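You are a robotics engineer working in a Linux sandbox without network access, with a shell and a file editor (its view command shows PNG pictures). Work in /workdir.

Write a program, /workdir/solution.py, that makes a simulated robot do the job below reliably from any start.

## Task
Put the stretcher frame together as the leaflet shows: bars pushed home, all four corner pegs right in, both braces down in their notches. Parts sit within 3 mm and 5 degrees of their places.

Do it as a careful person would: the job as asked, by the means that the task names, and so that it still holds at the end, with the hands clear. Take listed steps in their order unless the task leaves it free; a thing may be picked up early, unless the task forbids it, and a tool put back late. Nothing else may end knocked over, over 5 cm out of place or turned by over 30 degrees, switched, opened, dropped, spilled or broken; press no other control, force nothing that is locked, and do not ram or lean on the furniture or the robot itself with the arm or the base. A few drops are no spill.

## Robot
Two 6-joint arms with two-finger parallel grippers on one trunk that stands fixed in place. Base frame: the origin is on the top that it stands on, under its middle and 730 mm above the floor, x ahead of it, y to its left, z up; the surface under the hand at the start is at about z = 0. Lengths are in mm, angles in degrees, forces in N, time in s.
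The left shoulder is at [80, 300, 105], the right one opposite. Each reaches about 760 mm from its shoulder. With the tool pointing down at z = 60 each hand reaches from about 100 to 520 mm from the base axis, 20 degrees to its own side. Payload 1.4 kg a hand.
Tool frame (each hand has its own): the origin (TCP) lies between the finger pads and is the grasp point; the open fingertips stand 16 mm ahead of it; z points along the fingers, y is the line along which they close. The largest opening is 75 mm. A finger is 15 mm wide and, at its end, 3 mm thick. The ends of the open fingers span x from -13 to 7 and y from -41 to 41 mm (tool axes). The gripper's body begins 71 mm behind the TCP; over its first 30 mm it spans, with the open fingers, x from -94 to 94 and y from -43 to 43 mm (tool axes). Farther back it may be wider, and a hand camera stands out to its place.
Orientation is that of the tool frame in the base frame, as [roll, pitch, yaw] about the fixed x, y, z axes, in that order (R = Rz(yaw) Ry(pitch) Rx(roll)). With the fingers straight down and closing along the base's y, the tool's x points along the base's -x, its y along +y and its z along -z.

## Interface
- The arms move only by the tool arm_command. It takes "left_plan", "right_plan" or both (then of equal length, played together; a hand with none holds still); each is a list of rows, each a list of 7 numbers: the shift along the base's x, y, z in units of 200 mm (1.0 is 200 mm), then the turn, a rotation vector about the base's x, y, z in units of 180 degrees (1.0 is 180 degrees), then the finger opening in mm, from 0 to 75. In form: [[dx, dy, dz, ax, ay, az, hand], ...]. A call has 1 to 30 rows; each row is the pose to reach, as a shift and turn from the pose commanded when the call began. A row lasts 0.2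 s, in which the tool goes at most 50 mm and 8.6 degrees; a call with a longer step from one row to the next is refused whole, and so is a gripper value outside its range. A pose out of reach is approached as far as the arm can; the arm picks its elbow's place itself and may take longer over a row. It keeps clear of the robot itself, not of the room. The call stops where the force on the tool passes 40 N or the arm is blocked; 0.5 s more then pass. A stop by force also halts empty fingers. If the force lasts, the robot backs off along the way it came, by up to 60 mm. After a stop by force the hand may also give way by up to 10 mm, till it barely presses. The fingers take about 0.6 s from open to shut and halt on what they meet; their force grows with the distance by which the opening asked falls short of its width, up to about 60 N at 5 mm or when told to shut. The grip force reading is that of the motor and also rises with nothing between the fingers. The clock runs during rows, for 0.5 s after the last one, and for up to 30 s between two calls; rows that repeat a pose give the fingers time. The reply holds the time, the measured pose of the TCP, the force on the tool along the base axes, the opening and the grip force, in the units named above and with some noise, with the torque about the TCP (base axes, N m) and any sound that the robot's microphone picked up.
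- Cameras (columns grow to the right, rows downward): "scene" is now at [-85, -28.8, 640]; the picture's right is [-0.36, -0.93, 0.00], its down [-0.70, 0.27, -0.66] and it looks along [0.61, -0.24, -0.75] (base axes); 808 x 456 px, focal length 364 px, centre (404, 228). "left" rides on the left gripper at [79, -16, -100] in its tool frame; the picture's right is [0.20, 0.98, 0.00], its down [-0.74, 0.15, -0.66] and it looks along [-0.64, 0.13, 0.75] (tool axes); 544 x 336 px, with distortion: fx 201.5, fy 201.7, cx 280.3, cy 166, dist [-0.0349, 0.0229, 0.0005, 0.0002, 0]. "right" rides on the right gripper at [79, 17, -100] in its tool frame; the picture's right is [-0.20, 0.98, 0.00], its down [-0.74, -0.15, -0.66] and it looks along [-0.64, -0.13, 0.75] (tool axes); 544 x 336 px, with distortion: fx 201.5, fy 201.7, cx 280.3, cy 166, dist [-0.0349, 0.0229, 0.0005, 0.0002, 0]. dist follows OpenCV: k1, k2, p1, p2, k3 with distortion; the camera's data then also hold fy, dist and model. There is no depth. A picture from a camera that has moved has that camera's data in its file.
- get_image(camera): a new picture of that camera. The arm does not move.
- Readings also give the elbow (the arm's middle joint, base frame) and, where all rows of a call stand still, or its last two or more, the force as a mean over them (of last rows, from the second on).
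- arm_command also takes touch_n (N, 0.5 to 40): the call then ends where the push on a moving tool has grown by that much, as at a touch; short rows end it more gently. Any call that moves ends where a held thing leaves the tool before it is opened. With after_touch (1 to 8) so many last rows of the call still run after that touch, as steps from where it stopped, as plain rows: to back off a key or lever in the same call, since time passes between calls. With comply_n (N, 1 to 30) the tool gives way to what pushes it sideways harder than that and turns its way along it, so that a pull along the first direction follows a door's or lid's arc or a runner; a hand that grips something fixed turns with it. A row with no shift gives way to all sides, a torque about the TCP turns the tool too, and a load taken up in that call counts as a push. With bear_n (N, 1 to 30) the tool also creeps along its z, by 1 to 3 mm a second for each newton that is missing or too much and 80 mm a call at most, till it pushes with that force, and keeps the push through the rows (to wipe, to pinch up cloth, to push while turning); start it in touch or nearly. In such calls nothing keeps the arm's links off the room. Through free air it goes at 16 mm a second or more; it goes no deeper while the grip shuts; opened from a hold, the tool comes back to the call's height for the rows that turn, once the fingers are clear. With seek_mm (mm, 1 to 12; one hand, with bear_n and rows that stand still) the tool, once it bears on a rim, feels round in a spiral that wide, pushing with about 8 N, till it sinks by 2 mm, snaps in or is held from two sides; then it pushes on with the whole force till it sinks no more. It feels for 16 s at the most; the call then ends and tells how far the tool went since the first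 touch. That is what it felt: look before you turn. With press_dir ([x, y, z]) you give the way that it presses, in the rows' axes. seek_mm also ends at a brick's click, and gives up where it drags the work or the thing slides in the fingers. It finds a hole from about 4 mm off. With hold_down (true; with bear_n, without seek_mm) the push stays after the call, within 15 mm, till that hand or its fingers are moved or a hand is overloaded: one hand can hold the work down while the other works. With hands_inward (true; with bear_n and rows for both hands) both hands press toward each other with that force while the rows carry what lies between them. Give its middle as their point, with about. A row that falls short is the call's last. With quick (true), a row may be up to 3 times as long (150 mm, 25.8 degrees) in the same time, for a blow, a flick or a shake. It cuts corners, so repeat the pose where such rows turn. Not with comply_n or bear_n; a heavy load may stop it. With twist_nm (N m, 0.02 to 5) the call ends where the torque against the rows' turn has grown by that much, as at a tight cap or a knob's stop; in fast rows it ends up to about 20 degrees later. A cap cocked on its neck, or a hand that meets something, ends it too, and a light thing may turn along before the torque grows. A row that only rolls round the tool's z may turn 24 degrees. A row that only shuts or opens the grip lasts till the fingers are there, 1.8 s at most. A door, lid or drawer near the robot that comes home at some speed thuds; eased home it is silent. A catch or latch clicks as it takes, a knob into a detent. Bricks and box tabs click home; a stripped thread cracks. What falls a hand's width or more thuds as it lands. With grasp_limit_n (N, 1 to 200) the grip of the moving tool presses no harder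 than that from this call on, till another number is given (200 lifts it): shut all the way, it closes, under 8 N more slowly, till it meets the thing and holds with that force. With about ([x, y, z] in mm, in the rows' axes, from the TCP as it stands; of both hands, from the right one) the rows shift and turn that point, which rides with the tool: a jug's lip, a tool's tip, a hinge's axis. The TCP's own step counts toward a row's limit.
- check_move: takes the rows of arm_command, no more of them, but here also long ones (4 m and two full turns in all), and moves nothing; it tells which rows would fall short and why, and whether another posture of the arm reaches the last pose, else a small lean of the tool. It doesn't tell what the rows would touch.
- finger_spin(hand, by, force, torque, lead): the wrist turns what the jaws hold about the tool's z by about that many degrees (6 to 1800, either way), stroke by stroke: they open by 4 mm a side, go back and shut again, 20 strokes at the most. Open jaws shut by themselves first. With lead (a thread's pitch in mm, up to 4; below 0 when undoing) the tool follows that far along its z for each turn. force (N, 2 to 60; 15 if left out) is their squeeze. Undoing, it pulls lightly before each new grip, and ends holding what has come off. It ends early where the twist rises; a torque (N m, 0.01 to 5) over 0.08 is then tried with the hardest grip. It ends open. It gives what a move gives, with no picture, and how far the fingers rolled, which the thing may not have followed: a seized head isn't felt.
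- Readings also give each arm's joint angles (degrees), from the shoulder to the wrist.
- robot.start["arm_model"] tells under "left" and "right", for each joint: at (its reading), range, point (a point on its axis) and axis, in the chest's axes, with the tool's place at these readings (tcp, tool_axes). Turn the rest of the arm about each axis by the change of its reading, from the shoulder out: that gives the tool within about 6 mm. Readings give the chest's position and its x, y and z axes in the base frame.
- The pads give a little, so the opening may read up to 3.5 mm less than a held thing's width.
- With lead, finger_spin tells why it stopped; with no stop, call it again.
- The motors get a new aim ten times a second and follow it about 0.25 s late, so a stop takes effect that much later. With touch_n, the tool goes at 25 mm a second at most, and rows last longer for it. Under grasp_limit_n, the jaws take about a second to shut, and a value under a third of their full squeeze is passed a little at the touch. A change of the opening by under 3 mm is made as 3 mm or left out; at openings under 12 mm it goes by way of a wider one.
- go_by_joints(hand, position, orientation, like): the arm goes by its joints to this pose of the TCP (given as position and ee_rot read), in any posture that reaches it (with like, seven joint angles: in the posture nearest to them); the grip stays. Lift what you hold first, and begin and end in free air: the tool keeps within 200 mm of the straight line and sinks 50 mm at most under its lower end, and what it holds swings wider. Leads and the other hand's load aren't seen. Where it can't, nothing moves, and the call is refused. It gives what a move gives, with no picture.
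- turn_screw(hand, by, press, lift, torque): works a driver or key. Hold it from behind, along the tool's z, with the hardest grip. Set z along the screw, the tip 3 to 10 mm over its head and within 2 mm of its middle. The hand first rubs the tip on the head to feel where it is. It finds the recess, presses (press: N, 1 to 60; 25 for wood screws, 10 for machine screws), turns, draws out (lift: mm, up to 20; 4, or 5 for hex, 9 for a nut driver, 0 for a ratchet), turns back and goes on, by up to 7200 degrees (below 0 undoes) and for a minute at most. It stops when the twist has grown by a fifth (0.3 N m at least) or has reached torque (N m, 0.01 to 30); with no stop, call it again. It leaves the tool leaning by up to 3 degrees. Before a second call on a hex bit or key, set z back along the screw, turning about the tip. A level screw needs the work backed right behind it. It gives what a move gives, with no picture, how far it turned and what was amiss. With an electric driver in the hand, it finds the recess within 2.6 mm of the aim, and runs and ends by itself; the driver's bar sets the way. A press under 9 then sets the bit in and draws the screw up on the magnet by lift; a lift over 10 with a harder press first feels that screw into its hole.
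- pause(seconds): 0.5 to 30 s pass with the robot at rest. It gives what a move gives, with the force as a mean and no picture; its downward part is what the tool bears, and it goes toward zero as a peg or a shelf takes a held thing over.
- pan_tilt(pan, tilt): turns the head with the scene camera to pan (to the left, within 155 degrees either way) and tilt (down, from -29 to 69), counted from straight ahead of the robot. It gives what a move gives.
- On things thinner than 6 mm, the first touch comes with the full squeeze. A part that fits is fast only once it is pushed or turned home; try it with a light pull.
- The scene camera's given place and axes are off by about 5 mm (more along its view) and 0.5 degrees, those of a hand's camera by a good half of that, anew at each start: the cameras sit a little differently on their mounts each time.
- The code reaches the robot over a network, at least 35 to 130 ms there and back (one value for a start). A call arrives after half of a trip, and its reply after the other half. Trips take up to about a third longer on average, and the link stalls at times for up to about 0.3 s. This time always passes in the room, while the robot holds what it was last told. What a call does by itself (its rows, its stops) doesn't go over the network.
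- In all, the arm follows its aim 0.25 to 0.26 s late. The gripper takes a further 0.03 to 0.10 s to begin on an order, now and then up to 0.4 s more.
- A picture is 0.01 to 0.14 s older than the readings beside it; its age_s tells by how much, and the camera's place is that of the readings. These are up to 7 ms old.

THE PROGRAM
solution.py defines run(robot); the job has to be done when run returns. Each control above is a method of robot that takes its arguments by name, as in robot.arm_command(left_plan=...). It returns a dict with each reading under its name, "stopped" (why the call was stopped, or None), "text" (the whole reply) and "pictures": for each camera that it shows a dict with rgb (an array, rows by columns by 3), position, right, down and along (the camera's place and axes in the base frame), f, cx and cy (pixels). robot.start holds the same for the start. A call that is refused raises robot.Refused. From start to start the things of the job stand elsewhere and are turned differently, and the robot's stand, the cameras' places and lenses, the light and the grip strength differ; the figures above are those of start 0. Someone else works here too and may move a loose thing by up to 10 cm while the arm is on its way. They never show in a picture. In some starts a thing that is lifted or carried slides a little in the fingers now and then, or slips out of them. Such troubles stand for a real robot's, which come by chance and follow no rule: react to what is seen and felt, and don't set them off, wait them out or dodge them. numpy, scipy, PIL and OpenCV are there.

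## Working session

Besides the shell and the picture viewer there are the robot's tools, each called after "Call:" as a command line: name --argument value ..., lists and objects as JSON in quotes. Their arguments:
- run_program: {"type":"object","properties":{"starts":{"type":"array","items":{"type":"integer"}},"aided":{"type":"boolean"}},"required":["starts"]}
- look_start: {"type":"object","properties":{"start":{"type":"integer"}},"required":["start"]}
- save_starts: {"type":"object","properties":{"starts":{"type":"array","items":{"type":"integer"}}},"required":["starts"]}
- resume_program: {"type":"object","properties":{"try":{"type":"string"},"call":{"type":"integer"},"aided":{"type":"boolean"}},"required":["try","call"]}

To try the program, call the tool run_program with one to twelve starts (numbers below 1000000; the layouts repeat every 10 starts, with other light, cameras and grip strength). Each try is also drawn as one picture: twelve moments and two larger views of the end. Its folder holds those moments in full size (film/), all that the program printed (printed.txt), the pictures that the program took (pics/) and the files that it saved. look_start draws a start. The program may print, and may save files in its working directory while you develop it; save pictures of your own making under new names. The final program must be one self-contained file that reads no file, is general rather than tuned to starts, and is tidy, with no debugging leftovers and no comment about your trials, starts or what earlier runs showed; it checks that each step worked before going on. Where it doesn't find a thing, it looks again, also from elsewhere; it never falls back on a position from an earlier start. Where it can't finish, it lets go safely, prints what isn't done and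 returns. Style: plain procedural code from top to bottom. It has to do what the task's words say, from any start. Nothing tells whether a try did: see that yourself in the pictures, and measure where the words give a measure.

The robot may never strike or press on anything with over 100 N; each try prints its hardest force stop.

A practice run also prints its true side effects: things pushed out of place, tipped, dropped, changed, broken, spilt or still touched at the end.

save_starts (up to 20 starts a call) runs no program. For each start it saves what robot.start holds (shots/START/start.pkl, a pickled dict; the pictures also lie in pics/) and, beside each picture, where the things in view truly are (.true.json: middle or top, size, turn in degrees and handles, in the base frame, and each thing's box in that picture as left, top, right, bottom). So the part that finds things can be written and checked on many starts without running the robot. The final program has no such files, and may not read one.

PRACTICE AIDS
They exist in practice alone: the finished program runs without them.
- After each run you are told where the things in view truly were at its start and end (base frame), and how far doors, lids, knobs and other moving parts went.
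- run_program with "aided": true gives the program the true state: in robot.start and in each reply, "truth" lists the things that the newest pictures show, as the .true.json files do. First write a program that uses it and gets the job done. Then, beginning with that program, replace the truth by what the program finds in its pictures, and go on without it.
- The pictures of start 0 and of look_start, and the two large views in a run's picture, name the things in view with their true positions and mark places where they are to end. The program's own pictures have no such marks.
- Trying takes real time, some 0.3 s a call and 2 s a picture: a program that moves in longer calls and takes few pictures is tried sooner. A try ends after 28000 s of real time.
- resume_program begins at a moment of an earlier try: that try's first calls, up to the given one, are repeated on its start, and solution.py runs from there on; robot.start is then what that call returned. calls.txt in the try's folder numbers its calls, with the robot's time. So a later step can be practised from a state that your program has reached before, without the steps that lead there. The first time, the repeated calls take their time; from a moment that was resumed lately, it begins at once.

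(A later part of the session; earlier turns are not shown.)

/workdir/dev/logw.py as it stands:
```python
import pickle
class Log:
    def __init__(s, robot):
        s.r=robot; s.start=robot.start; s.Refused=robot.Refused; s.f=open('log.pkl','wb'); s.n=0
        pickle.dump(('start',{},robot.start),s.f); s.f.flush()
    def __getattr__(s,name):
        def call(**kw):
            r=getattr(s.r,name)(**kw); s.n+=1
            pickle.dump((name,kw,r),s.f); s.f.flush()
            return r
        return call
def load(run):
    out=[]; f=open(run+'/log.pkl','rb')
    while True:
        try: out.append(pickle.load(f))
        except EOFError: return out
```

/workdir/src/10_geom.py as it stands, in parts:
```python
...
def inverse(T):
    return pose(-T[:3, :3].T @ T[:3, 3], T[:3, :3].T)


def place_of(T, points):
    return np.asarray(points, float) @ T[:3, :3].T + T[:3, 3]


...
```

```bash
cd /workdir && cat src/50_look.py src/60_hand.py dev/dbg.py dev/e2.py
```

```text
# ---------------------------------------------------------------- keeping track of the parts

KINDS = ["long bar", "long bar", "short bar", "short bar", "long brace", "short brace", "holder"]
PEG_SOCKETS = (-75, -25, 25, 75)
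SCENE_SPREAD = spread_of(.01, .01, 4, .3, .3, .01)


def look(work, *needed):
    """Fits the parts to a new picture of the hand's camera, and so learns where the hand truly is."""
    arm = work.arm
    picture, tool = arm.robot.get_image(camera=arm.hand)["pictures"][arm.hand], true_pose(arm)
    if arm.load:
        arm.load.pose, arm.load.spread = tool @ arm.in_hand, spread_of(1, 1, 1, 1, 1, 1)
    for part in work.parts[1:]:
        part.spread = part.spread + lying(.2, .08)
    before = {id(part): (part.pose, part.spread) for part in work.parts}
    doubt = 2 * error_spread(arm) + spread_of(2, 2, 1.5, .6, .6, .6)
    parts, camera = [part for part in work.parts if not part.lost], tool @ arm.mount
    for attempt in range(4):
        view = make_view(picture, camera)
        hide_gripper(view, arm.mount, arm.opening)
        spread = fit(view, parts, doubt, tool[:3, 3])
        DEBUG(arm, view, parts, gap(view.camera @ inverse(arm.mount), tool), picture)
        astray = [part for part in parts[1:] if part.seen > 20 and part.share < .6]
        if not astray or attempt == 3:
            break
        camera = view.camera
        for part in parts:
            part.pose, part.spread = before[id(part)]
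        if arm.load:
            arm.load.pose = camera @ inverse(arm.mount) @ arm.in_hand
        if attempt:
            parts = [part for part in parts if not any(part is other for other in astray)]
            for part in astray:
                part.lost = part.seen > 50 or any(part is other for other in needed)
    if sum(part.seen * part.share for part in parts if not part.held) < 40:
        raise Trouble("the hand's camera shows too little of what should be there")
    seen = view.camera @ inverse(arm.mount)
    learn_error(arm, seen, spread)
    if arm.load:
        arm.in_hand = inverse(seen) @ arm.load.pose
    for part in needed:
        if part.lost:
            raise Trouble(f"the {part.name} isn't where it was")
    return view


def post(work, bearing, reach=330, height=135):
    """The tool pointing down, high over the board, at this bearing from the arm's foot."""
    R = turn(Z, bearing)
    return pose(work.arm.points[0] * (1, 1, 0) + R @ (reach, 0, height), R @ DOWN)


def scene_views(work):
    """Pictures of the head's camera with the arm to one side and then to the other, so that one shows what the other hides."""
    arm, views = work.arm, []
    for bearing in sorted((-42, 42), key=lambda b: abs(b - arm.q[0])):
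        glide(arm, post(work, bearing), 30)
        views.append(scene_view(arm.robot, work.arms))
    return views


def find_parts(work, kinds):
    """Searches the board for parts of these kinds; gives those that were found."""
    views = scene_views(work)
    known = [part for part in work.parts if not part.lost and not part.held]
    for view in views:
        fit(view, [SimpleNamespace(**vars(part)) for part in known], spread_of(5, 5, 6, .5, .5, .5), view.camera[:3, 3])
    found = [new_part(kind, kind, where, lying(4, 1.5)) for kind, where, shows in search(views, work.board, known[1:], kinds) if shows > .25]
    matches = np.zeros((len(found), 2))
    for view in views:
        fit(view, [SimpleNamespace(**vars(part)) for part in known] + found, spread_of(.5, .5, .5, .05, .05, .05), view.camera[:3, 3], False)
        matches += np.reshape([(part.seen, part.seen * part.share) for part in found], (-1, 2))
        DEBUG(None, view, found, 0)
    for part in found:
        part.spread = lying(2.5, .8)
    return [part for part, (seen, matched) in zip(found, matches) if seen > 25 and matched > .6 * seen]


# ---------------------------------------------------------------- taking and setting down

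ROUGH, FINE = (1.5, 1.5, 1.2, 1, 1, 1), (.7, .7, .7, .5, .5, .4)
CLEAR = 50  # fingertips this high over the board pass over everything


def grasp_pose(along, tilt, tips):
    """The tool on a part, its camera toward the part's -x, leaning by `tilt`, with the fingertips `tips` over the part's underside."""
    R = turn(Y, -tilt) @ DOWN
    return pose((along, 0, tips - min((R @ FINGER[3:5].T)[2])), R)


def reach_to(arm, *poses):
    """The least leeway that the joints have in these true poses."""
    least = np.inf
    for T in poses:
        least = min(least, leeway(arm, joints_for_true(arm, T)))
        if least < 0:
            break
    return least


def go(work, goal, pace=8, slack=None, point=(0, 0, 0)):
    q = glide(work.arm, goal, pace)
    if slack:
        trim(work.arm, q, slack, point)


def rise(work, mm):
    """Lifts the tool by so much, or as far as the arm can."""
    here = true_pose(work.arm)
    for part_way in np.linspace(mm, 0, 8)[:-1]:
        if reach_to(work.arm, lifted(here, part_way)) > 1:
            return go(work, lifted(here, part_way), 10)


def servo(work, aim, needed, slack, point=(0, 0, 0), rounds=4, pace=8):
    """Brings the tool to the pose that `aim` gives for the parts as last seen; looks and corrects till it is within the slack."""
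    arm = work.arm
    for _ in range(rounds):
        if norm(gap(aim(), true_pose(arm))[:3]) > 3:
            go(work, aim(), pace)
        trim(arm, joints_for_true(arm, aim(), arm.q), slack, point)
        look(work, *needed)
        miss = gap(aim() @ pose(point), true_pose(arm) @ pose(point)) / slack
        if max(norm(miss[:3]), norm(miss[3:])) < 1.3:
            return True
    return False


def take_hold(work, part, least, most):
    """Shuts the fingers on a part that is between these widths."""
    arm = work.arm
    set_grip(arm, 0)
    if not least < arm.opening < most:
        part.lost = True
        raise Trouble(f"the fingers missed the {part.name}")
    arm.load, part.held, arm.in_hand = part, True, inverse(true_pose(arm)) @ part.pose


def let_go(work, opening):
    arm, part = work.arm, work.arm.load
    set_grip(arm, opening)
    if part:
        part.pose = true_pose(arm) @ arm.in_hand
        arm.load, part.held = None, False

import pickle, os
np.set_printoptions(precision=1,suppress=True,linewidth=220)
class Log:
    def __init__(s, robot):
        s.r=robot; s.start=robot.start; s.Refused=robot.Refused; s.f=open('log.pkl','wb'); Log.n=0
        pickle.dump(('start',{},robot.start),s.f); s.f.flush()
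    def __getattr__(s,name):
        def call(**kw):
            r=getattr(s.r,name)(**kw); Log.n+=1
            pickle.dump((name,kw,r),s.f); s.f.flush()
            if 'truth' in r: Log.truth=r['truth']
            return r
        return call
def overlay(view,s=2):
    im=cv2.resize(view.rgb.astype(np.uint8)[:,:,::-1],None,fx=s,fy=s,interpolation=cv2.INTER_CUBIC)
    if hasattr(view,'debug'):
        samples,offsets,match,motion,step,good=view.debug
        px=samples.pixels+samples.normals*(motion@step)[:,None]
        for p,g,w in zip(px,good,samples.weight):
            cv2.circle(im,tuple(np.round(((p+.5)*s-.5)*8).astype(int)),7,((0,200,0) if w>.5 else (200,200,0)) if g else (0,0,255),-1,cv2.LINE_AA,3)
    return im
def DEBUG(arm,view,parts,d,picture=None):
    if picture is not None:
        with open('looks.pkl','ab') as f: pickle.dump((Log.n,picture,view.camera,[dict(vars(p)) for p in parts],arm.mount,arm.opening,d,error_spread(arm)),f)
    os.makedirs('ov',exist_ok=True)
    cv2.imwrite(f'ov/{Log.n:04d}.jpg',overlay(view))
    print(f'  [{Log.n}] look',arm.hand[0] if arm else 's',d,' '.join(f'{p.name}:{p.seen:.0f}/{p.share:.1f}' for p in parts if p.seen>12))
def xyy(T): return np.r_[T[:3,3],yaw_of(T)]
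def truth_parts(things):
    P=[]
    for t,name in zip([t for t in things if t['name'] not in('leaflet','tape measure')],['A','B','S1','S2','sb','lb','p0','p1','p2','p3','x','x']):
        c=t['centre']; n=t['name']; y=t['yaw']
        k={'long stretcher bar':'long bar','short stretcher bar':'short bar','short cross brace':'short brace','long cross brace':'long brace','corner peg':'peg','peg holder':'holder','work board':'board'}.get(n)
        if k in('short bar','holder'): y+=90
        z={'board':0,'peg':34.5}.get(k,12)
        P.append(new_part(k if name=='x' else name,k,flat_pose(c[0],c[1],z,wrap(y,180) if abs(wrap(y,180))<60 else 90+wrap(y-90,180)),lying(.001,.001) if k=='board' else lying(.6,.4)))
    P.sort(key=lambda p:p.kind!='board')
    return P

def start_work(robot):
    arms=[new_arm(robot,h) for h in ('left','right')]
    view=scene_view(robot,arms); board=find_board(view); board.spread=lying(.001,.001)
    arm=min(arms,key=lambda a:norm(a.points[0]-board.pose[:3,3]))
    arm.mount,s=fit_mount(robot.start['pictures'][arm.hand],arm.mount,75)
    work=SimpleNamespace(arm=arm,arms=arms,board=board,parts=[board])
    take_up_aim(arm)
    found=find_parts(work,KINDS); work.parts+=found
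    holder=[p for p in found if p.kind=='holder'][0]
    work.pegs=[new_part('peg%d'%i,'peg',holder.pose@pose((x,0,22.5)),lying(2.5,.01)) for i,x in enumerate(PEG_SOCKETS)]
    work.parts+=work.pegs
    return work

def run(robot):
    robot=Log(robot); work=start_work(robot); arm=work.arm
    for p in work.parts: print(p.name,xyy(p.pose))
    b=np.sign(arm.q[0])
    for k in (42,15,-15,-42): go(work,post(work,b*k,330 if abs(k)>20 else 270),30); look(work)
    A=min((p for p in work.parts if p.kind=='long bar'),key=lambda p:p.pose[0,3])
    for peg,hole in zip(sorted(work.pegs,key=lambda p:p.pose[0,3])[:2],(1,-1)):
        def G(where,tilt=20):
            b=np.degrees(np.arctan2(*(where-arm.points[0])[1::-1]))
            return flat_pose(*where,b)@grasp_pose(-4,tilt,2)
        set_grip(arm,40)
        go(work,lifted(G(peg.pose[:3,3]),45),25); look(work,peg)
        servo(work,lambda:lifted(G(peg.pose[:3,3]),16),[peg],ROUGH)
        print(servo(work,lambda:G(peg.pose[:3,3]),[peg],FINE))
        take_hold(work,peg,5,20); print('opening',arm.opening); look(work)
        for h in (8,8,20): go(work,lifted(true_pose(arm),h),4); print(arm.force,arm.opening); look(work); print(gap(inverse(arm.in_hand),np.eye(4)))
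        hole=A.pose@pose((132*hole*np.sign(A.pose[1,0]),0,20.5))
        b=np.degrees(np.arctan2(*(hole[:3,3]-arm.points[0])[1::-1]))
        local=inverse(A.pose)@hole
        def aim(h):
            u=(true_pose(arm)@arm.in_hand)[:3,2]
            R=turn(Z,b)@turn(Y,-20)@DOWN
            return pose((A.pose@local)[:3,3]+(h+19)*Z-R@place_of(arm.in_hand,(0,0,-19))-19*Z,R)
        def tip(): return place_of(inverse(A.pose@local)@peg.pose,(0,0,-19))
        go(work,aim(35),25); look(work)
        P=place_of(arm.in_hand,(0,0,-19))
        print(servo(work,lambda:aim(3),[A],(.4,.4,1,2,2,3),P),tip())
        for h in (0,-4,-10,-19,-23):
            glide(arm,aim(h),2,False); look(work); print('tip',h,tip(),arm.force,arm.aim-arm.q)
        let_go(work,40); peg.spread=spread_of(1,1,2,1,1,.01); rise(work,30); look(work); print('tip',tip()); rise(work,20)
```

View /workdir/start0/pics/000_scene.png

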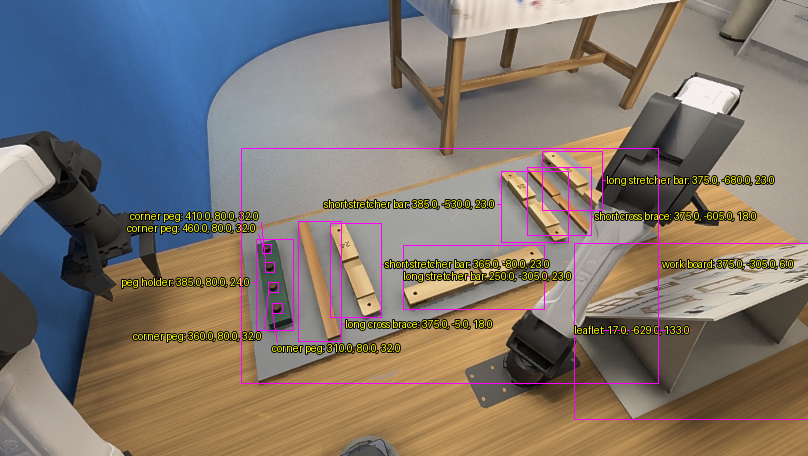

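View /workdir/runs/013_start1/film.png

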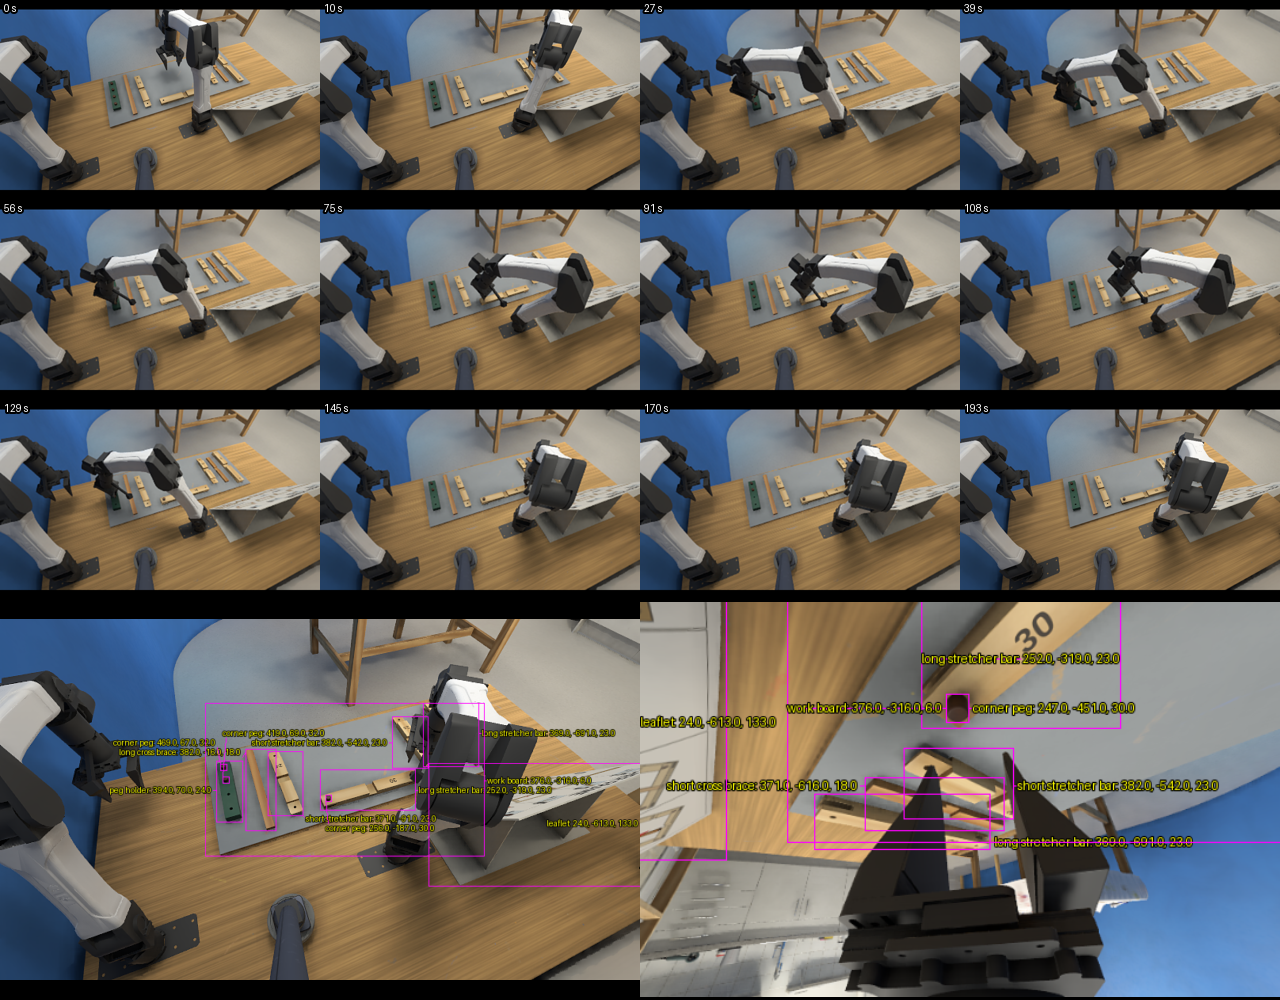

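```bash
cd /workdir && cat runs/013_start1/printed.txt | cut -c1-220 | head -100; cat dev/t7.py dev/dv.py dev/zoom.py dev/mont.py dev/t9.py dev/e1.py
```

```text
  [6] look s 0 long bar:85/0.9 long bar:46/0.9 short bar:21/1.0 short bar:26/0.9 long brace:60/1.0 short brace:55/1.0 holder:39/1.0
  [6] look s 0 long bar:92/0.9 short bar:62/1.0 short bar:28/1.0 long brace:91/1.0 holder:39/1.0
board [ 383.1 -316.1   -0.    88.9]
long bar [ 377.7 -692.    12.   179.6]
long bar [ 259.1 -313.5   12.    88.9]
short bar [ 379.7  -90.6   12.  -179.3]
short bar [ 390.8 -542.5   12.   176.2]
long brace [390.9 -15.7  12.  178.7]
short brace [ 379.4 -617.1   12.   178.5]
holder [402.8  69.4  12.  178.8]
peg0 [477.8  67.8  34.5 178.8]
peg1 [427.8  68.8  34.5 178.8]
peg2 [377.8  69.9  34.5 178.8]
peg3 [327.8  70.9  34.5 178.8]
  [8] look r [ 4.6  4.9 -2.1  0.9  1.8  2.9] board:71/1.0 long bar:158/0.9 long bar:15/1.0 short bar:118/1.0 short brace:113/0.9
  [10] look r [ 3.7 -1.5  1.7 -0.5  0.3 -0. ] board:85/1.0 long bar:167/1.0 long bar:85/1.0 short bar:99/0.9 short brace:103/0.9
  [12] look r [ 3.1 -3.9  1.4 -0.5 -0.4 -0. ] long bar:133/1.0 short bar:147/1.0 short bar:119/1.0 long brace:160/1.0 short brace:36/0.9 holder:88/1.0 peg0:21/0.9 peg1:25/1.0 peg2:37/1.0
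  [14] look r [ 1.6 -0.2 -0.2 -0.5 -0.3  0. ] board:80/1.0 short bar:108/1.0 long brace:157/1.0 holder:66/1.0 peg0:16/1.0 peg1:18/0.9
  [17] look r [-0.  -2.2 -1.4 -1.   0.4  0.1] board:61/1.0 short bar:98/1.0 long brace:90/1.0 holder:136/1.0 peg0:26/1.0 peg1:27/1.0 peg2:30/1.0 peg3:40/0.9
  [23] look r [-0.2  0.9 -0.2 -0.1  0.2  0.2] board:65/1.0 short bar:27/1.0 long brace:105/1.0 holder:130/0.9 peg0:24/0.7 peg1:28/1.0 peg2:14/1.0 peg3:37/0.9
  [30] look r [-1.3  1.  -0.1 -0.2 -0.1  0.2] board:69/1.0 long brace:108/1.0 holder:127/0.8 peg0:25/0.5 peg1:19/1.0 peg3:38/0.9
  [30] look r [-1.4  1.  -0.1 -0.2 -0.1  0.2] board:69/1.0 long brace:108/1.0 holder:127/0.8 peg0:25/0.5 peg1:19/1.0 peg3:38/0.9
  [30] look r [-1.4  1.  -0.1 -0.2 -0.1  0.1] board:69/1.0 long brace:108/1.0 holder:131/0.8 peg1:19/1.0 peg3:38/0.9
  [33] look r [-0.3  0.7  0.3  0.1  0.2  0.1] board:70/1.0 long brace:108/1.0 holder:123/0.8 peg0:25/0.6 peg1:16/1.0 peg3:38/0.9
  [33] look r [-0.3  0.7  0.3  0.1  0.2  0.1] board:70/1.0 long brace:108/1.0 holder:123/0.8 peg0:25/0.6 peg1:16/1.0 peg3:38/0.9
  [33] look r [-0.3  0.6  0.3  0.1  0.1  0.1] board:70/1.0 long brace:108/1.0 holder:127/0.8 peg1:16/1.0 peg3:38/0.9
True
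opening 13.0
  [35] look r [ 0.1  0.1 -0.1 -0.1  0.1  0. ] board:70/1.0 long brace:109/1.0 holder:128/0.8 peg0:25/0.6 peg1:29/1.0 peg2:28/1.0 peg3:19/1.0
  [35] look r [ 0.1  0.1 -0.1 -0.1  0.1  0. ] board:70/1.0 long brace:109/1.0 holder:128/0.8 peg0:25/0.6 peg1:29/1.0 peg2:28/1.0 peg3:19/1.0
  [35] look r [ 0.   0.1 -0.  -0.1  0.   0. ] board:70/1.0 long brace:109/1.0 holder:132/0.7 peg1:29/1.0 peg2:28/1.0 peg3:19/1.0
[-1.7 -1.2 -3.5] 13.0
  [37] look r [-0.7  0.3 -1.5 -0.1  0.1  0.1] board:68/1.0 long brace:105/1.0 holder:124/0.9 peg0:24/0.6 peg1:30/1.0 peg2:32/1.0 peg3:15/1.0
[  2.3   3.4  19.7 149.7  79.1 -25.2]
[-1.  -0.4 -5.4] 13.0
  [39] look r [-0.4  0.2 -0.3 -0.1 -0.   0. ] board:65/1.0 short bar:18/0.9 long brace:105/1.0 holder:124/0.9 peg0:24/0.7 peg1:29/1.0 peg2:34/1.0 peg3:18/1.0
[  2.2   3.5  19.7 149.7  79.  -24.8]
[-0.6  0.4 -4.7] 13.0
  [41] look r [-0.6  0.5 -0.7 -0.2  0.1  0.1] board:66/1.0 short bar:48/1.0 long brace:100/1.0 holder:132/1.0 peg0:23/0.9 peg1:28/1.0 peg2:37/1.0 peg3:29/0.9
[  2.9   3.7  20.  150.4  79.4 -23.6]
  [43] look r [ 0.1 -0.9 -1.4 -0.1 -0.3  0.2] board:151/0.7 long bar:252/1.0 short bar:101/1.0 long brace:103/0.9 holder:67/0.9 peg1:12/0.8 peg2:15/0.9 peg3:29/0.8
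  [50] look r [ 0.4 -0.3 -0.2  0.2  0.1  0.2] board:200/0.7 long bar:308/1.0 short bar:95/1.0 long brace:108/0.8 holder:81/0.8 peg3:22/0.7
  [56] look r [ 0.  -0.8 -0.4 -0.   0.  -0.2] board:186/0.7 long bar:294/1.0 short bar:99/1.0 long brace:97/0.9 holder:72/0.9 peg3:28/0.6
  [59] look r [-0.  -0.1 -0.1  0.1 -0.  -0. ] board:191/0.7 long bar:299/1.0 short bar:99/1.0 long brace:97/0.9 holder:74/0.9 peg3:27/0.7
True [ 0.1 -0.4  2.7]
  [61] look r [ 0.8 -0.7  0.5  0.  -0.2 -0. ] board:197/0.7 long bar:310/1.0 short bar:97/1.0 long brace:103/0.9 holder:81/0.8 peg3:25/0.8
tip 0 [-1.2 -0.5  0.3] [-1.7 -2.9  2.9] [ 0.4  1.   0.8 -1.   0.7  0.7]
  [63] look r [ 0.7 -0.3 -2.8 -0.2  0.3 -0.1] board:200/0.8 long bar:300/1.0 short bar:94/1.0 long brace:102/0.9 holder:79/0.9 peg3:19/0.7
tip -4 [ 0.5 -0.9 -3.9] [ 0.2 -1.3  5.4] [ 0.3  1.1  1.4 -1.5 -0.7  0.5]
  [65] look r [-0.1 -0.3  2.2  0.2 -0.2 -0.1] board:209/0.7 long bar:297/1.0 short bar:93/1.0 long brace:98/0.8 holder:78/0.9 peg3:16/0.6
tip -10 [  0.8  -0.2 -10.2] [0.4 0.3 2.8] [ 0.2  0.5  0.8 -0.7 -0.6 -0.8]
  [67] look r [-0.2  0.6  0.4  0.2  0.1  0. ] board:217/0.8 long bar:206/0.9 short bar:91/1.0 long brace:97/0.9 holder:79/0.9 peg3:20/0.7
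tip -19 [  0.6  -0.2 -18.7] [-1.  -1.4  7. ] [ 0.2  0.7  1.  -1.1  0.8 -0.8]
  [69] look r [ 0.2 -0.1  0.   0.1  0.  -0. ] board:216/0.8 long bar:204/1.0 short bar:90/1.0 long brace:97/0.8 holder:79/0.9 peg3:21/0.7
tip -23 [  0.6  -0.4 -18.7] [-0.1 -1.  10.3] [ 0.4  0.7  1.9 -2.2  0.9 -0.8]
  [72] look r [-1.   2.6 -2.1 -0.1 -0.5 -0.2] board:180/0.6 long bar:202/0.7 short bar:119/1.0 long brace:99/0.9 holder:58/0.8 peg3:39/0.9
tip [ -0.2  -0.8 -19.3]
  [75] look r [ 1.8 -0.6 -0.5 -0.2 -0.1 -0.2] board:57/1.0 short bar:75/1.0 long brace:77/1.0 holder:151/0.9 peg0:25/1.0 peg1:36/1.0 peg2:44/1.0
  [82] look r [-1.   1.3  0.4 -0.2 -0.   0.3] board:65/1.0 short bar:40/1.0 long brace:89/1.0 holder:188/0.7 peg0:16/1.0 peg2:40/1.0
  [85] look r [ 0.3  0.2 -0.7 -0.2  0.1  0.1] board:68/1.0 short bar:24/1.0 long brace:98/1.0 holder:195/0.6 peg2:36/1.0
True
opening 13.0
  [87] look r [ 0.1 -0.3 -0.2 -0.1  0.1 -0. ] board:63/1.0 short bar:29/0.9 long brace:99/1.0 holder:185/0.6 peg0:27/0.7 peg1:17/1.0 peg2:17/0.9
[-2.5 -2.4 -3.8] 13.0
  [89] look r [-0.4  0.5 -0.2 -0.2  0.1  0.1] board:57/1.0 short bar:36/0.9 long brace:94/1.0 holder:179/0.6 peg0:27/1.0 peg1:29/1.0 peg2:15/1.0
[  3.    3.8  18.1 153.6  72.6 -25.6]
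[-3.1 -2.6 -3.7] 13.0
  [91] look r [-0.5  0.1 -0.2 -0.2  0.1  0. ] board:54/1.0 short bar:44/1.0 long brace:87/1.0 holder:181/0.7 peg0:27/1.0 peg1:38/1.0 peg2:28/1.0
[  3.5   4.   18.7 154.6  73.  -23.4]
[-7.7 -8.1 -3.6] 13.0
  [93] look r [-0.5  0.5  1.  -0.1  0.1 -0. ] board:58/1.0 short bar:70/1.0 long brace:78/1.0 holder:156/1.0 peg0:25/1.0 peg1:36/1.0 peg2:27/1.0
[  3.7   4.1  19.1 155.   73.3 -22.5]
  [95] look r [ 0.2  3.5 -0.1 -0.2  0.   0.1] board:97/0.5 long bar:82/0.8 long bar:154/1.0 short bar:37/0.8 short brace:53/1.0 peg2:26/0.8
  [99] look r [ 0.5 -0.3 -0.7  0.  -0.1  0.1] board:127/0.5 long bar:92/0.7 long bar:171/1.0 short bar:33/0.9 short brace:52/1.0 peg2:30/0.7
  [105] look r [ 0.4 -0.1 -0.2  0.  -0.1  0. ] board:127/0.6 long bar:91/0.6 long bar:163/1.0 short bar:31/1.0 short brace:51/1.0 peg2:23/0.9
  [111] look r [-0.  -0.2 -0.3 -0.1 -0.1  0. ] board:125/0.6 long bar:99/0.8 long bar:176/1.0 short bar:37/0.9 short brace:52/1.0 peg2:28/0.8
  [117] look r [-0.3 -0.1 -0.1  0.  -0.1  0.1] board:126/0.6 long bar:97/0.7 long bar:175/1.0 short bar:34/0.9 short brace:51/1.0 peg2:29/0.8
False [-0.5 -0.5  2.7]
  [119] look r [-0.5 -0.8  0.1  0.1 -0.1 -0.1] board:128/0.5 long bar:86/0.8 long bar:162/1.0 short bar:26/1.0 short brace:47/1.0 peg2:27/0.9
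tip 0 [-0.3  0.7  0.1] [-3.4  1.6 -2.6] [ 0.2  0.8 -1.3  0.7  0.6  1. ]
  [121] look r [-0.2 -1.   0.3 -0.2 -0.  -0.1] board:128/0.5 long bar:84/0.8 long bar:162/1.0 short bar:25/0.9 short brace:46/1.0 peg2:23/0.8
tip -4 [-0.1  0.7 -1.3] [ 0.7 -2.7  8.4] [ 0.3  1.1  1.4 -1.8 -0.6  0.8]
  [123] look r [ 0.2 -0.1  0.2  0.  -0.1 -0.1] board:128/0.5 long bar:85/0.8 long bar:156/1.0 short bar:25/1.0 short brace:47/1.0 peg2:23/0.8
tip -10 [-0.2  0.3 -1.2] [-0.6 -0.4 14.5] [ 0.3  1.4  2.5 -3.1 -0.7 -0.8]
  [125] look r [ 0.3 -1.8 -1.   0.1  0.   0.1] board:138/0.6 long bar:85/0.7 long bar:149/1.0 short bar:16/0.9 short brace:44/1.0 peg2:16/0.8
tip -19 [ -1.2  -1.5 -19.9] [-0.9 -1.7  4.7] [ 0.2  0.8  1.  -1.2 -0.5 -0.7]
  [127] look r [ 1.2  0.8 -0.8  0.2 -0.1  0.4] board:136/0.6 long bar:84/0.7 long bar:146/1.0 short bar:18/0.9 short brace:46/1.0 peg2:15/0.9
tip -23 [ -1.4  -2.1 -19.7] [ 3.2 -2.4  4.3] [-0.2 -0.1  1.  -1.   0.7 -0.7]
  [130] look r [-1.3 -0.3 -0.  -0.1  0.1 -0.4] board:114/0.5 long bar:90/0.7 long bar:118/0.9 short bar:62/1.0 short brace:72/1.0 peg2:20/0.9
tip [ -0.9  -3.2 -21. ]
exec(open('/workdir/dev/dv.py').read())
import copy
GAMMA=float(sys.argv[1])
views=[]; errs=[]
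for st in (4,18):
    L=load(f'runs/007_start{st}'); parts=truth_parts(json.load(open(f'shots/{st}/pics/000_scene.true.json'))['things'])
    S=L[0][2]; M={h:fit_mount(S['pictures'][h],inverse(tool(S,h))@camera_pose(S['pictures'][h]),75)[0] for h in ('left','right')}
    for i,(n,kw,r) in enumerate(L):
        if n!='get_image': last=r; continue
        h=kw['camera']; pic=r['pictures'][h]; T=tool(last,h); v=make_view(pic,T@M[h])
        if last[h+'_opening']<70 or (h=='left' and i<30): continue
        if i==63:
            parts[3].pose=flat_pose(*({4:(373,-560,12,175),18:(421,-551,12,190)}[st])); parts[3].spread=lying(1,1)
            if st==18: parts[5].pose=flat_pose(423,-601,12,-176); parts[5].spread=lying(1,1)
        hide_gripper(v,M[h],75)
        for p in parts[1:]: p.spread=p.spread+lying(.3,.15)
        fit(v,parts,spread_of(6,6,5,3,3,3),T[:3,3])
        views.append((v,copy.deepcopy(parts),T[:3,3])); errs.append((st,h,np.array(last[h+'_joint angles']),T,v.camera@inverse(M[h]),last))
pickle.dump(errs,open('tmp/errs.pkl','wb'))
keys=[k for k in DIM if k not in('L','taper','chamfer','shank','BH')]
keys+=['f'];DIM['f']=0
for it in range(6):
    H=np.eye(len(keys))*2;g=np.zeros(len(keys)); allr=[]
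    base=make_shapes(DIM); alt=[make_shapes({**DIM,k:DIM[k]+1e-4}) for k in keys]
    SHAPES.update(base)
    for v,parts,tcp in views:
        for p in parts[1:]: p.spread=lying(.5,.3)
        fit(v,parts,spread_of(2,2,2,1,1,1),tcp,False)
        S,off,match,motion,step,good=v.debug
        r=off-(motion@step)[:,None]; b=np.argmin(np.abs(r)+100*(match<.2),1); r=r[np.arange(len(b)),b]; m=match[np.arange(len(b)),b]
        w=S.weight*m/(1+(r/.7)**2)*(np.abs(r)<2.5); allr+=list(r[w>.1])
        J=np.zeros((len(r),len(keys))); W=place_of(v.camera,S.points); pull=pixel_motion(v,S,tcp)[:,:3]
        for i,p in enumerate(parts):
            idx=np.flatnonzero(S.owner==i)
            if not len(idx): continue
            loc=place_of(inverse(p.pose),W[idx]); E=base[p.kind].edges[:,:3]
            dd=((loc[:,None]-E[None])**2).sum(2); nn=dd.argmin(1); ok=dd.min(1)<.5
            for k,a in enumerate(alt):
                E2=a[p.kind].edges[:,:3]
                if len(E2)!=len(E): continue
                J[idx,k]=(((E2-E)[nn]/1e-4)@p.pose[:3,:3].T*pull[idx]).sum(1)*ok
                if p.kind=='peg' and keys[k]=='head': J[idx[~ok],k]=((loc[~ok]*(1,1,0)/DIM['head'])@p.pose[:3,:3].T*pull[idx[~ok]]).sum(1)
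        J[:,-1]=((S.pixels-v.centre)*S.normals).sum(1)/100
        A=np.c_[J,motion]; N=A.T@(A*w[:,None]); bb=A.T@(w*r); n=len(keys)
        N[n:,n:]+=np.diag(np.concatenate([1/np.diag(lying(.001,.001))]+[1/np.diag(lying(1,.5))]*(len(parts)-1)+[np.full(6,.01)]))*.5
        K=N[:n,n:]@np.linalg.inv(N[n:,n:]); H+=N[:n,:n]-K@N[n:,:n]; g+=bb[:n]-K@bb[n:]
    d=np.linalg.solve(H,g); sd=np.sqrt(np.diag(np.linalg.inv(H)))
    for k,e in zip(keys,d): DIM[k]+=e
    for v,_,_ in views: v.f=v.f*(1+d[-1]/100)
    if it==5: print(np.median(np.abs(allr)),np.abs(d).max())
print(', '.join(f'{k}={DIM[k]:.2f}' for k,s in zip(keys,sd)))
import sys,glob,json,pickle
sys.path.insert(0,'/workdir/dev')
from logw import load
for f in sorted(glob.glob('/workdir/src/[0-9]*.py')): exec(compile(open(f).read(),f,'exec'))
np.set_printoptions(precision=2,suppress=True,linewidth=220)
def truth_parts(things,spread=None):
    P=[]
    for t in things:
        c=t['centre']; n=t['name']; y=t['yaw']; sp=lying(.5,.4) if spread is None else spread.copy()
        k={'long stretcher bar':'long bar','short stretcher bar':'short bar','short cross brace':'short brace','long cross brace':'long brace','corner peg':'peg','peg holder':'holder','work board':'board'}.get(n)
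        if k is None: continue
        if k in('short bar','holder'): y+=90
        z={'board':0,'peg':34.5}.get(k,12)
        P.append(new_part(k+str(len(P)),k,flat_pose(c[0],c[1],z,y),lying(.001,.001) if k=='board' else sp))
    P.sort(key=lambda p:p.kind!='board')
    return P
def tool(r,h): return pose(r[h+'_position'],Rotation.from_euler('xyz',r[h+'_ee_rot'],degrees=True).as_matrix())
def overlay(view,s=3,extra=None):
    im=cv2.resize(view.rgb.astype(np.uint8)[:,:,::-1],None,fx=s,fy=s,interpolation=cv2.INTER_CUBIC)
    m=cv2.resize(view.hidden,None,fx=s,fy=s,interpolation=cv2.INTER_NEAREST)>0
    im[m]=im[m]//2+np.array([60,0,40],np.uint8)
    if hasattr(view,'debug'):
        samples,offsets,match,motion,step,good=view.debug
        px=samples.pixels+samples.normals*(motion@step)[:,None]
        for p,g,w in zip(px,good,samples.weight):
            cv2.circle(im,tuple(np.round(((p+.5)*s-.5)*8).astype(int)),8 if s<3 else 11,((0,200,0) if w>.5 else (200,200,0)) if g else (0,0,255),-1,cv2.LINE_AA,3)
    return im
import sys,pickle,cv2,numpy as np
run=sys.argv[1]; x0,y0,x1,y1,s,cols=map(int,sys.argv[2].split(',')); want=list(map(int,sys.argv[3:]))
f=open(run+'/looks.pkl','rb'); D={}
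while True:
    try: r=pickle.load(f); D[r[0]]=r
    except EOFError: break
ims=[]
for n in want:
    im=D[n][1]['rgb'][y0:y1,x0:x1,::-1]; im=(255*(im/255)**.65).astype(np.uint8)
    im=cv2.resize(im,None,fx=s,fy=s,interpolation=cv2.INTER_CUBIC); cv2.putText(im,str(n),(4,18),0,.6,(0,0,255),2); ims.append(im)
while len(ims)%cols: ims.append(ims[0]*0)
cv2.imwrite('/workdir/tmp/m.png',np.vstack([np.hstack(ims[i:i+cols]) for i in range(0,len(ims),cols)]))
import sys
from PIL import Image, ImageDraw
import os
out=sys.argv[1]; cols=int(sys.argv[2]); sc=float(sys.argv[3]); fs=sys.argv[4:]
ims=[Image.open(f).convert('RGB') for f in fs]
ims=[im.resize((int(im.width*sc),int(im.height*sc)),Image.LANCZOS) for im in ims]
w=max(i.width for i in ims); h=max(i.height for i in ims)
W=Image.new('RGB',(w*cols,h*((len(ims)+cols-1)//cols)))
for n,im in enumerate(ims):
    ImageDraw.Draw(im).text((3,3),os.path.basename(fs[n]),fill=(255,0,0))
    W.paste(im,((n%cols)*w,(n//cols)*h))
W.save(out)
from dv import *
L=load(sys.argv[1])
for i in range(int(sys.argv[2]),int(sys.argv[3])):
    n,kw,r=L[i]
    if n=='get_image': print(i,'img'); continue
    print(i,r['time'],r['right_position'],r['right_opening'],r['right_grip_force'],r['right_ft_force'],r['stopped'],len(kw.get('right_plan',[])),[k for k in r if not k.startswith(('left','right','chest','head'))])
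    if len(sys.argv)>4: print(r['text'][:300])

def grasp_pose(along, tilt, tips, flip=0):
    R = turn(Z, flip) @ turn(Y, -tilt) @ DOWN
    low = min((R @ p)[2] for p in ((6.6, 0, 15.7), (-5.5, 0, 15)))
    return pose((along, 0, tips - low), R)

def run(robot):
    robot=Log(robot)
    parts=truth_parts(robot.start['truth'] if isinstance(robot.start['truth'],list) else robot.start['truth']['things']); P={p.name:p for p in parts}
    arm=new_arm(robot,'right')
    arm.mount,s=fit_mount(robot.start['pictures']['right'],arm.mount,75); print(s)
    T=lifted(arm.read,10)
    take_reading(arm,robot.go_by_joints(hand='right',position=T[:3,3].tolist(),orientation=Rotation.from_matrix(T[:3,:3]).as_euler('xyz',degrees=True).tolist()))
    arm.aim=joints_for(arm,T,arm.q)
    def go(T,pace=8,tr=True,**k):
        q=glide(arm,T,pace=pace,**k); e=gap(forward(arm,q)[0],arm.read); n=Log.n
        if tr: trim(arm,q)
        print('go',T[:3,3],e,'->',gap(forward(arm,q)[0],arm.read),Log.n-n)
    go(pose((330,-300,110),DOWN),25); look(arm,parts)
    S=P['S2']; A=P['A']; G=grasp_pose(-45,0,4)
    go(lifted(S.pose@G,60),25); look(arm,parts)
    go(lifted(S.pose@G,25)); look(arm,parts)
    go(S.pose@G); look(arm,parts); print(gap(S.pose@G,true_pose(arm)))
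    set_grip(arm,0); look(arm,parts,{'S2':(1,1)}); print(arm.opening,gap(S.pose@G,true_pose(arm)))
    arm.load=S; S.held=True; arm.in_hand=inverse(true_pose(arm))@S.pose
    go(lifted(true_pose(arm),35)); look(arm,parts); print(gap(inverse(arm.in_hand),G))
    def slot(d,z,out=1): return A.pose@flat_pose(132+out,-102-d,z,-90)
    def rel(): 
        g=gap(inverse(slot(0,0,0))@S.pose,np.eye(4)); print('   rel',g,'A',xyy(A.pose),'F',arm.force,arm.aim-arm.q,[k for k in arm.reply if 'sound' in k or 'hear' in k])
    for z in (35,6):
        go(slot(46,z)@inverse(arm.in_hand)); look(arm,parts); rel()
    go(slot(42,1)@inverse(arm.in_hand)); look(arm,parts); rel()
    for d in (38,32,26):
        go(slot(d,0)@inverse(arm.in_hand),2,False,free=False); look(arm,parts,{'A':(2,1)}); rel()
    set_grip(arm,60); arm.load=None; S.held=False
    S.pose=flat_pose(*S.pose[:2,3],12,yaw_of(S.pose)); S.spread=lying(1,1)
    go(lifted(true_pose(arm),40)); look(arm,parts,{'A':(2,1)}); rel()
    set_grip(arm,20)
    both={'A':(2,1),'S2':(3,1)}
    go(S.pose@pose((0,0,45),DOWN)); look(arm,parts); rel()
    go(S.pose@pose((-2,0,9.5+3+15.7),DOWN),4); look(arm,parts,both); rel()
    for d in (22,18,14,11,8,5,2,0,-2,-5):
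        go(slot(d,0,0)@pose((-12.5+6.6,0,9.5+3+15.7),DOWN),2,False,free=False); look(arm,parts,both); rel()
    go(lifted(true_pose(arm),40)); look(arm,parts,both); rel()
    go(pose((270,-190,70),DOWN)); look(arm,parts); rel()
```

```bash
cd /workdir && python3 dev/zoom.py runs/013_start1 200,90,360,220,4,3 33 35 39 41 43 59 61 63 65 && cat > dev/t13.py <<'E'
from dv import *
f=open(sys.argv[1]+'/looks.pkl','rb')
while True:
    try: n,pic,cam,parts,mount,opening,d,es=pickle.load(f)
    except EOFError: break
    for p in parts:
        if p['held']:
            T=inverse(cam@inverse(mount))@p['pose']
            print(n,p['name'],T[:3,3],'axis',T[:3,2],'tip',place_of(T,(0,0,-19)),p['seen'],p['share'])
E
cd dev && python3 t13.py ../runs/013_start1
```

```text
35 peg3 [ 2.46 -0.03 19.89] axis [-0.33 -0.   -0.94] tip [ 8.8   0.02 37.81] 19.15 1.0
35 peg3 [ 2.46 -0.03 19.89] axis [-0.33 -0.   -0.94] tip [ 8.8   0.02 37.81] 19.15 1.0
35 peg3 [ 2.46 -0.03 19.89] axis [-0.33 -0.   -0.94] tip [ 8.8   0.02 37.81] 19.15 1.0
37 peg3 [ 2.54  0.09 19.98] axis [-0.33 -0.   -0.95] tip [ 8.76  0.1  37.93] 15.15 1.0
39 peg3 [ 2.5   0.1  19.96] axis [-0.32  0.   -0.95] tip [ 8.65  0.06 37.94] 18.0 1.0
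41 peg3 [ 1.63 -0.31 20.49] axis [-0.31 -0.   -0.95] tip [ 7.45 -0.3  38.58] 29.15 0.8581560283687943
43 peg3 [ 1.36 -0.35 20.17] axis [-0.3   0.   -0.95] tip [ 7.15 -0.36 38.27] 29.0 0.7931034482758621
50 peg3 [ 1.44 -0.43 19.84] axis [-0.31 -0.   -0.95] tip [ 7.41 -0.35 37.87] 22.15 0.6839729119638827
56 peg3 [ 1.42 -0.46 19.85] axis [-0.31 -0.   -0.95] tip [ 7.27 -0.43 37.93] 28.0 0.6428571428571429
59 peg3 [ 1.28 -0.39 19.77] axis [-0.3  -0.   -0.95] tip [ 7.04 -0.38 37.88] 27.15 0.7421731123388582
61 peg3 [ 1.56 -0.37 19.69] axis [-0.31  0.   -0.95] tip [ 7.43 -0.39 37.76] 25.15 0.7614314115308151
63 peg3 [ 1.84 -0.41 19.52] axis [-0.32 -0.01 -0.95] tip [ 7.84 -0.32 37.55] 19.0 0.6842105263157895
65 peg3 [ 2.19  0.05 19.6 ] axis [-0.32 -0.01 -0.95] tip [ 8.26  0.21 37.6 ] 16.0 0.625
67 peg3 [ 2.34 -0.04 19.56] axis [-0.32 -0.01 -0.95] tip [ 8.47  0.12 37.54] 20.0 0.7
69 peg3 [ 2.4  -0.15 19.57] axis [-0.32 -0.01 -0.95] tip [ 8.52  0.05 37.56] 21.0 0.6666666666666666
87 peg2 [ 1.26  0.23 18.73] axis [-0.33  0.   -0.94] tip [ 7.57  0.21 36.65] 17.449999999999996 0.8853868194842409
89 peg2 [ 1.33  0.05 18.68] axis [-0.32  0.   -0.95] tip [ 7.5   0.03 36.65] 15.15 0.9885931558935361
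91 peg2 [ 0.47 -0.21 19.39] axis [-0.3   0.   -0.95] tip [ 6.11 -0.24 37.54] 28.0 0.9565217391304348
93 peg2 [ 0.1  -0.27 19.88] axis [-0.28  0.   -0.96] tip [ 5.5  -0.28 38.1 ] 27.299999999999997 0.9551569506726457
95 peg2 [-0.26 -0.77 19.79] axis [-0.3  -0.02 -0.95] tip [ 5.44 -0.37 37.91] 26.3 0.8098859315589354
99 peg2 [-0.06 -0.96 19.78] axis [-0.32 -0.04 -0.95] tip [ 6.03 -0.21 37.77] 30.0 0.7333333333333333
105 peg2 [-0.09 -1.11 19.79] axis [-0.33 -0.05 -0.94] tip [ 6.22 -0.1  37.68] 23.3 0.8583690987124464
111 peg2 [-0.72 -1.3  20.35] axis [-0.32 -0.06 -0.94] tip [ 5.43 -0.19 38.3 ] 28.3 0.8180212014134275
117 peg2 [-0.69 -1.32 20.56] axis [-0.33 -0.06 -0.94] tip [ 5.54 -0.12 38.47] 29.3 0.7508532423208191
119 peg2 [-0.43 -1.13 20.49] axis [-0.34 -0.07 -0.94] tip [ 6.05  0.12 38.3 ] 27.0 0.8571428571428571
121 peg2 [-0.22 -1.11 20.42] axis [-0.34 -0.07 -0.94] tip [ 6.28  0.18 38.23] 23.0 0.782608695652174
123 peg2 [-0.18 -1.14 20.3 ] axis [-0.35 -0.07 -0.94] tip [ 6.39  0.17 38.08] 23.0 0.782608695652174
125 peg2 [-0.12 -1.41 20.26] axis [-0.34 -0.07 -0.94] tip [ 6.43 -0.02 38.04] 16.0 0.8125
127 peg2 [-0.34 -1.39 20.25] axis [-0.35 -0.08 -0.93] tip [ 6.38  0.05 37.97] 15.0 0.8666666666666667
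```

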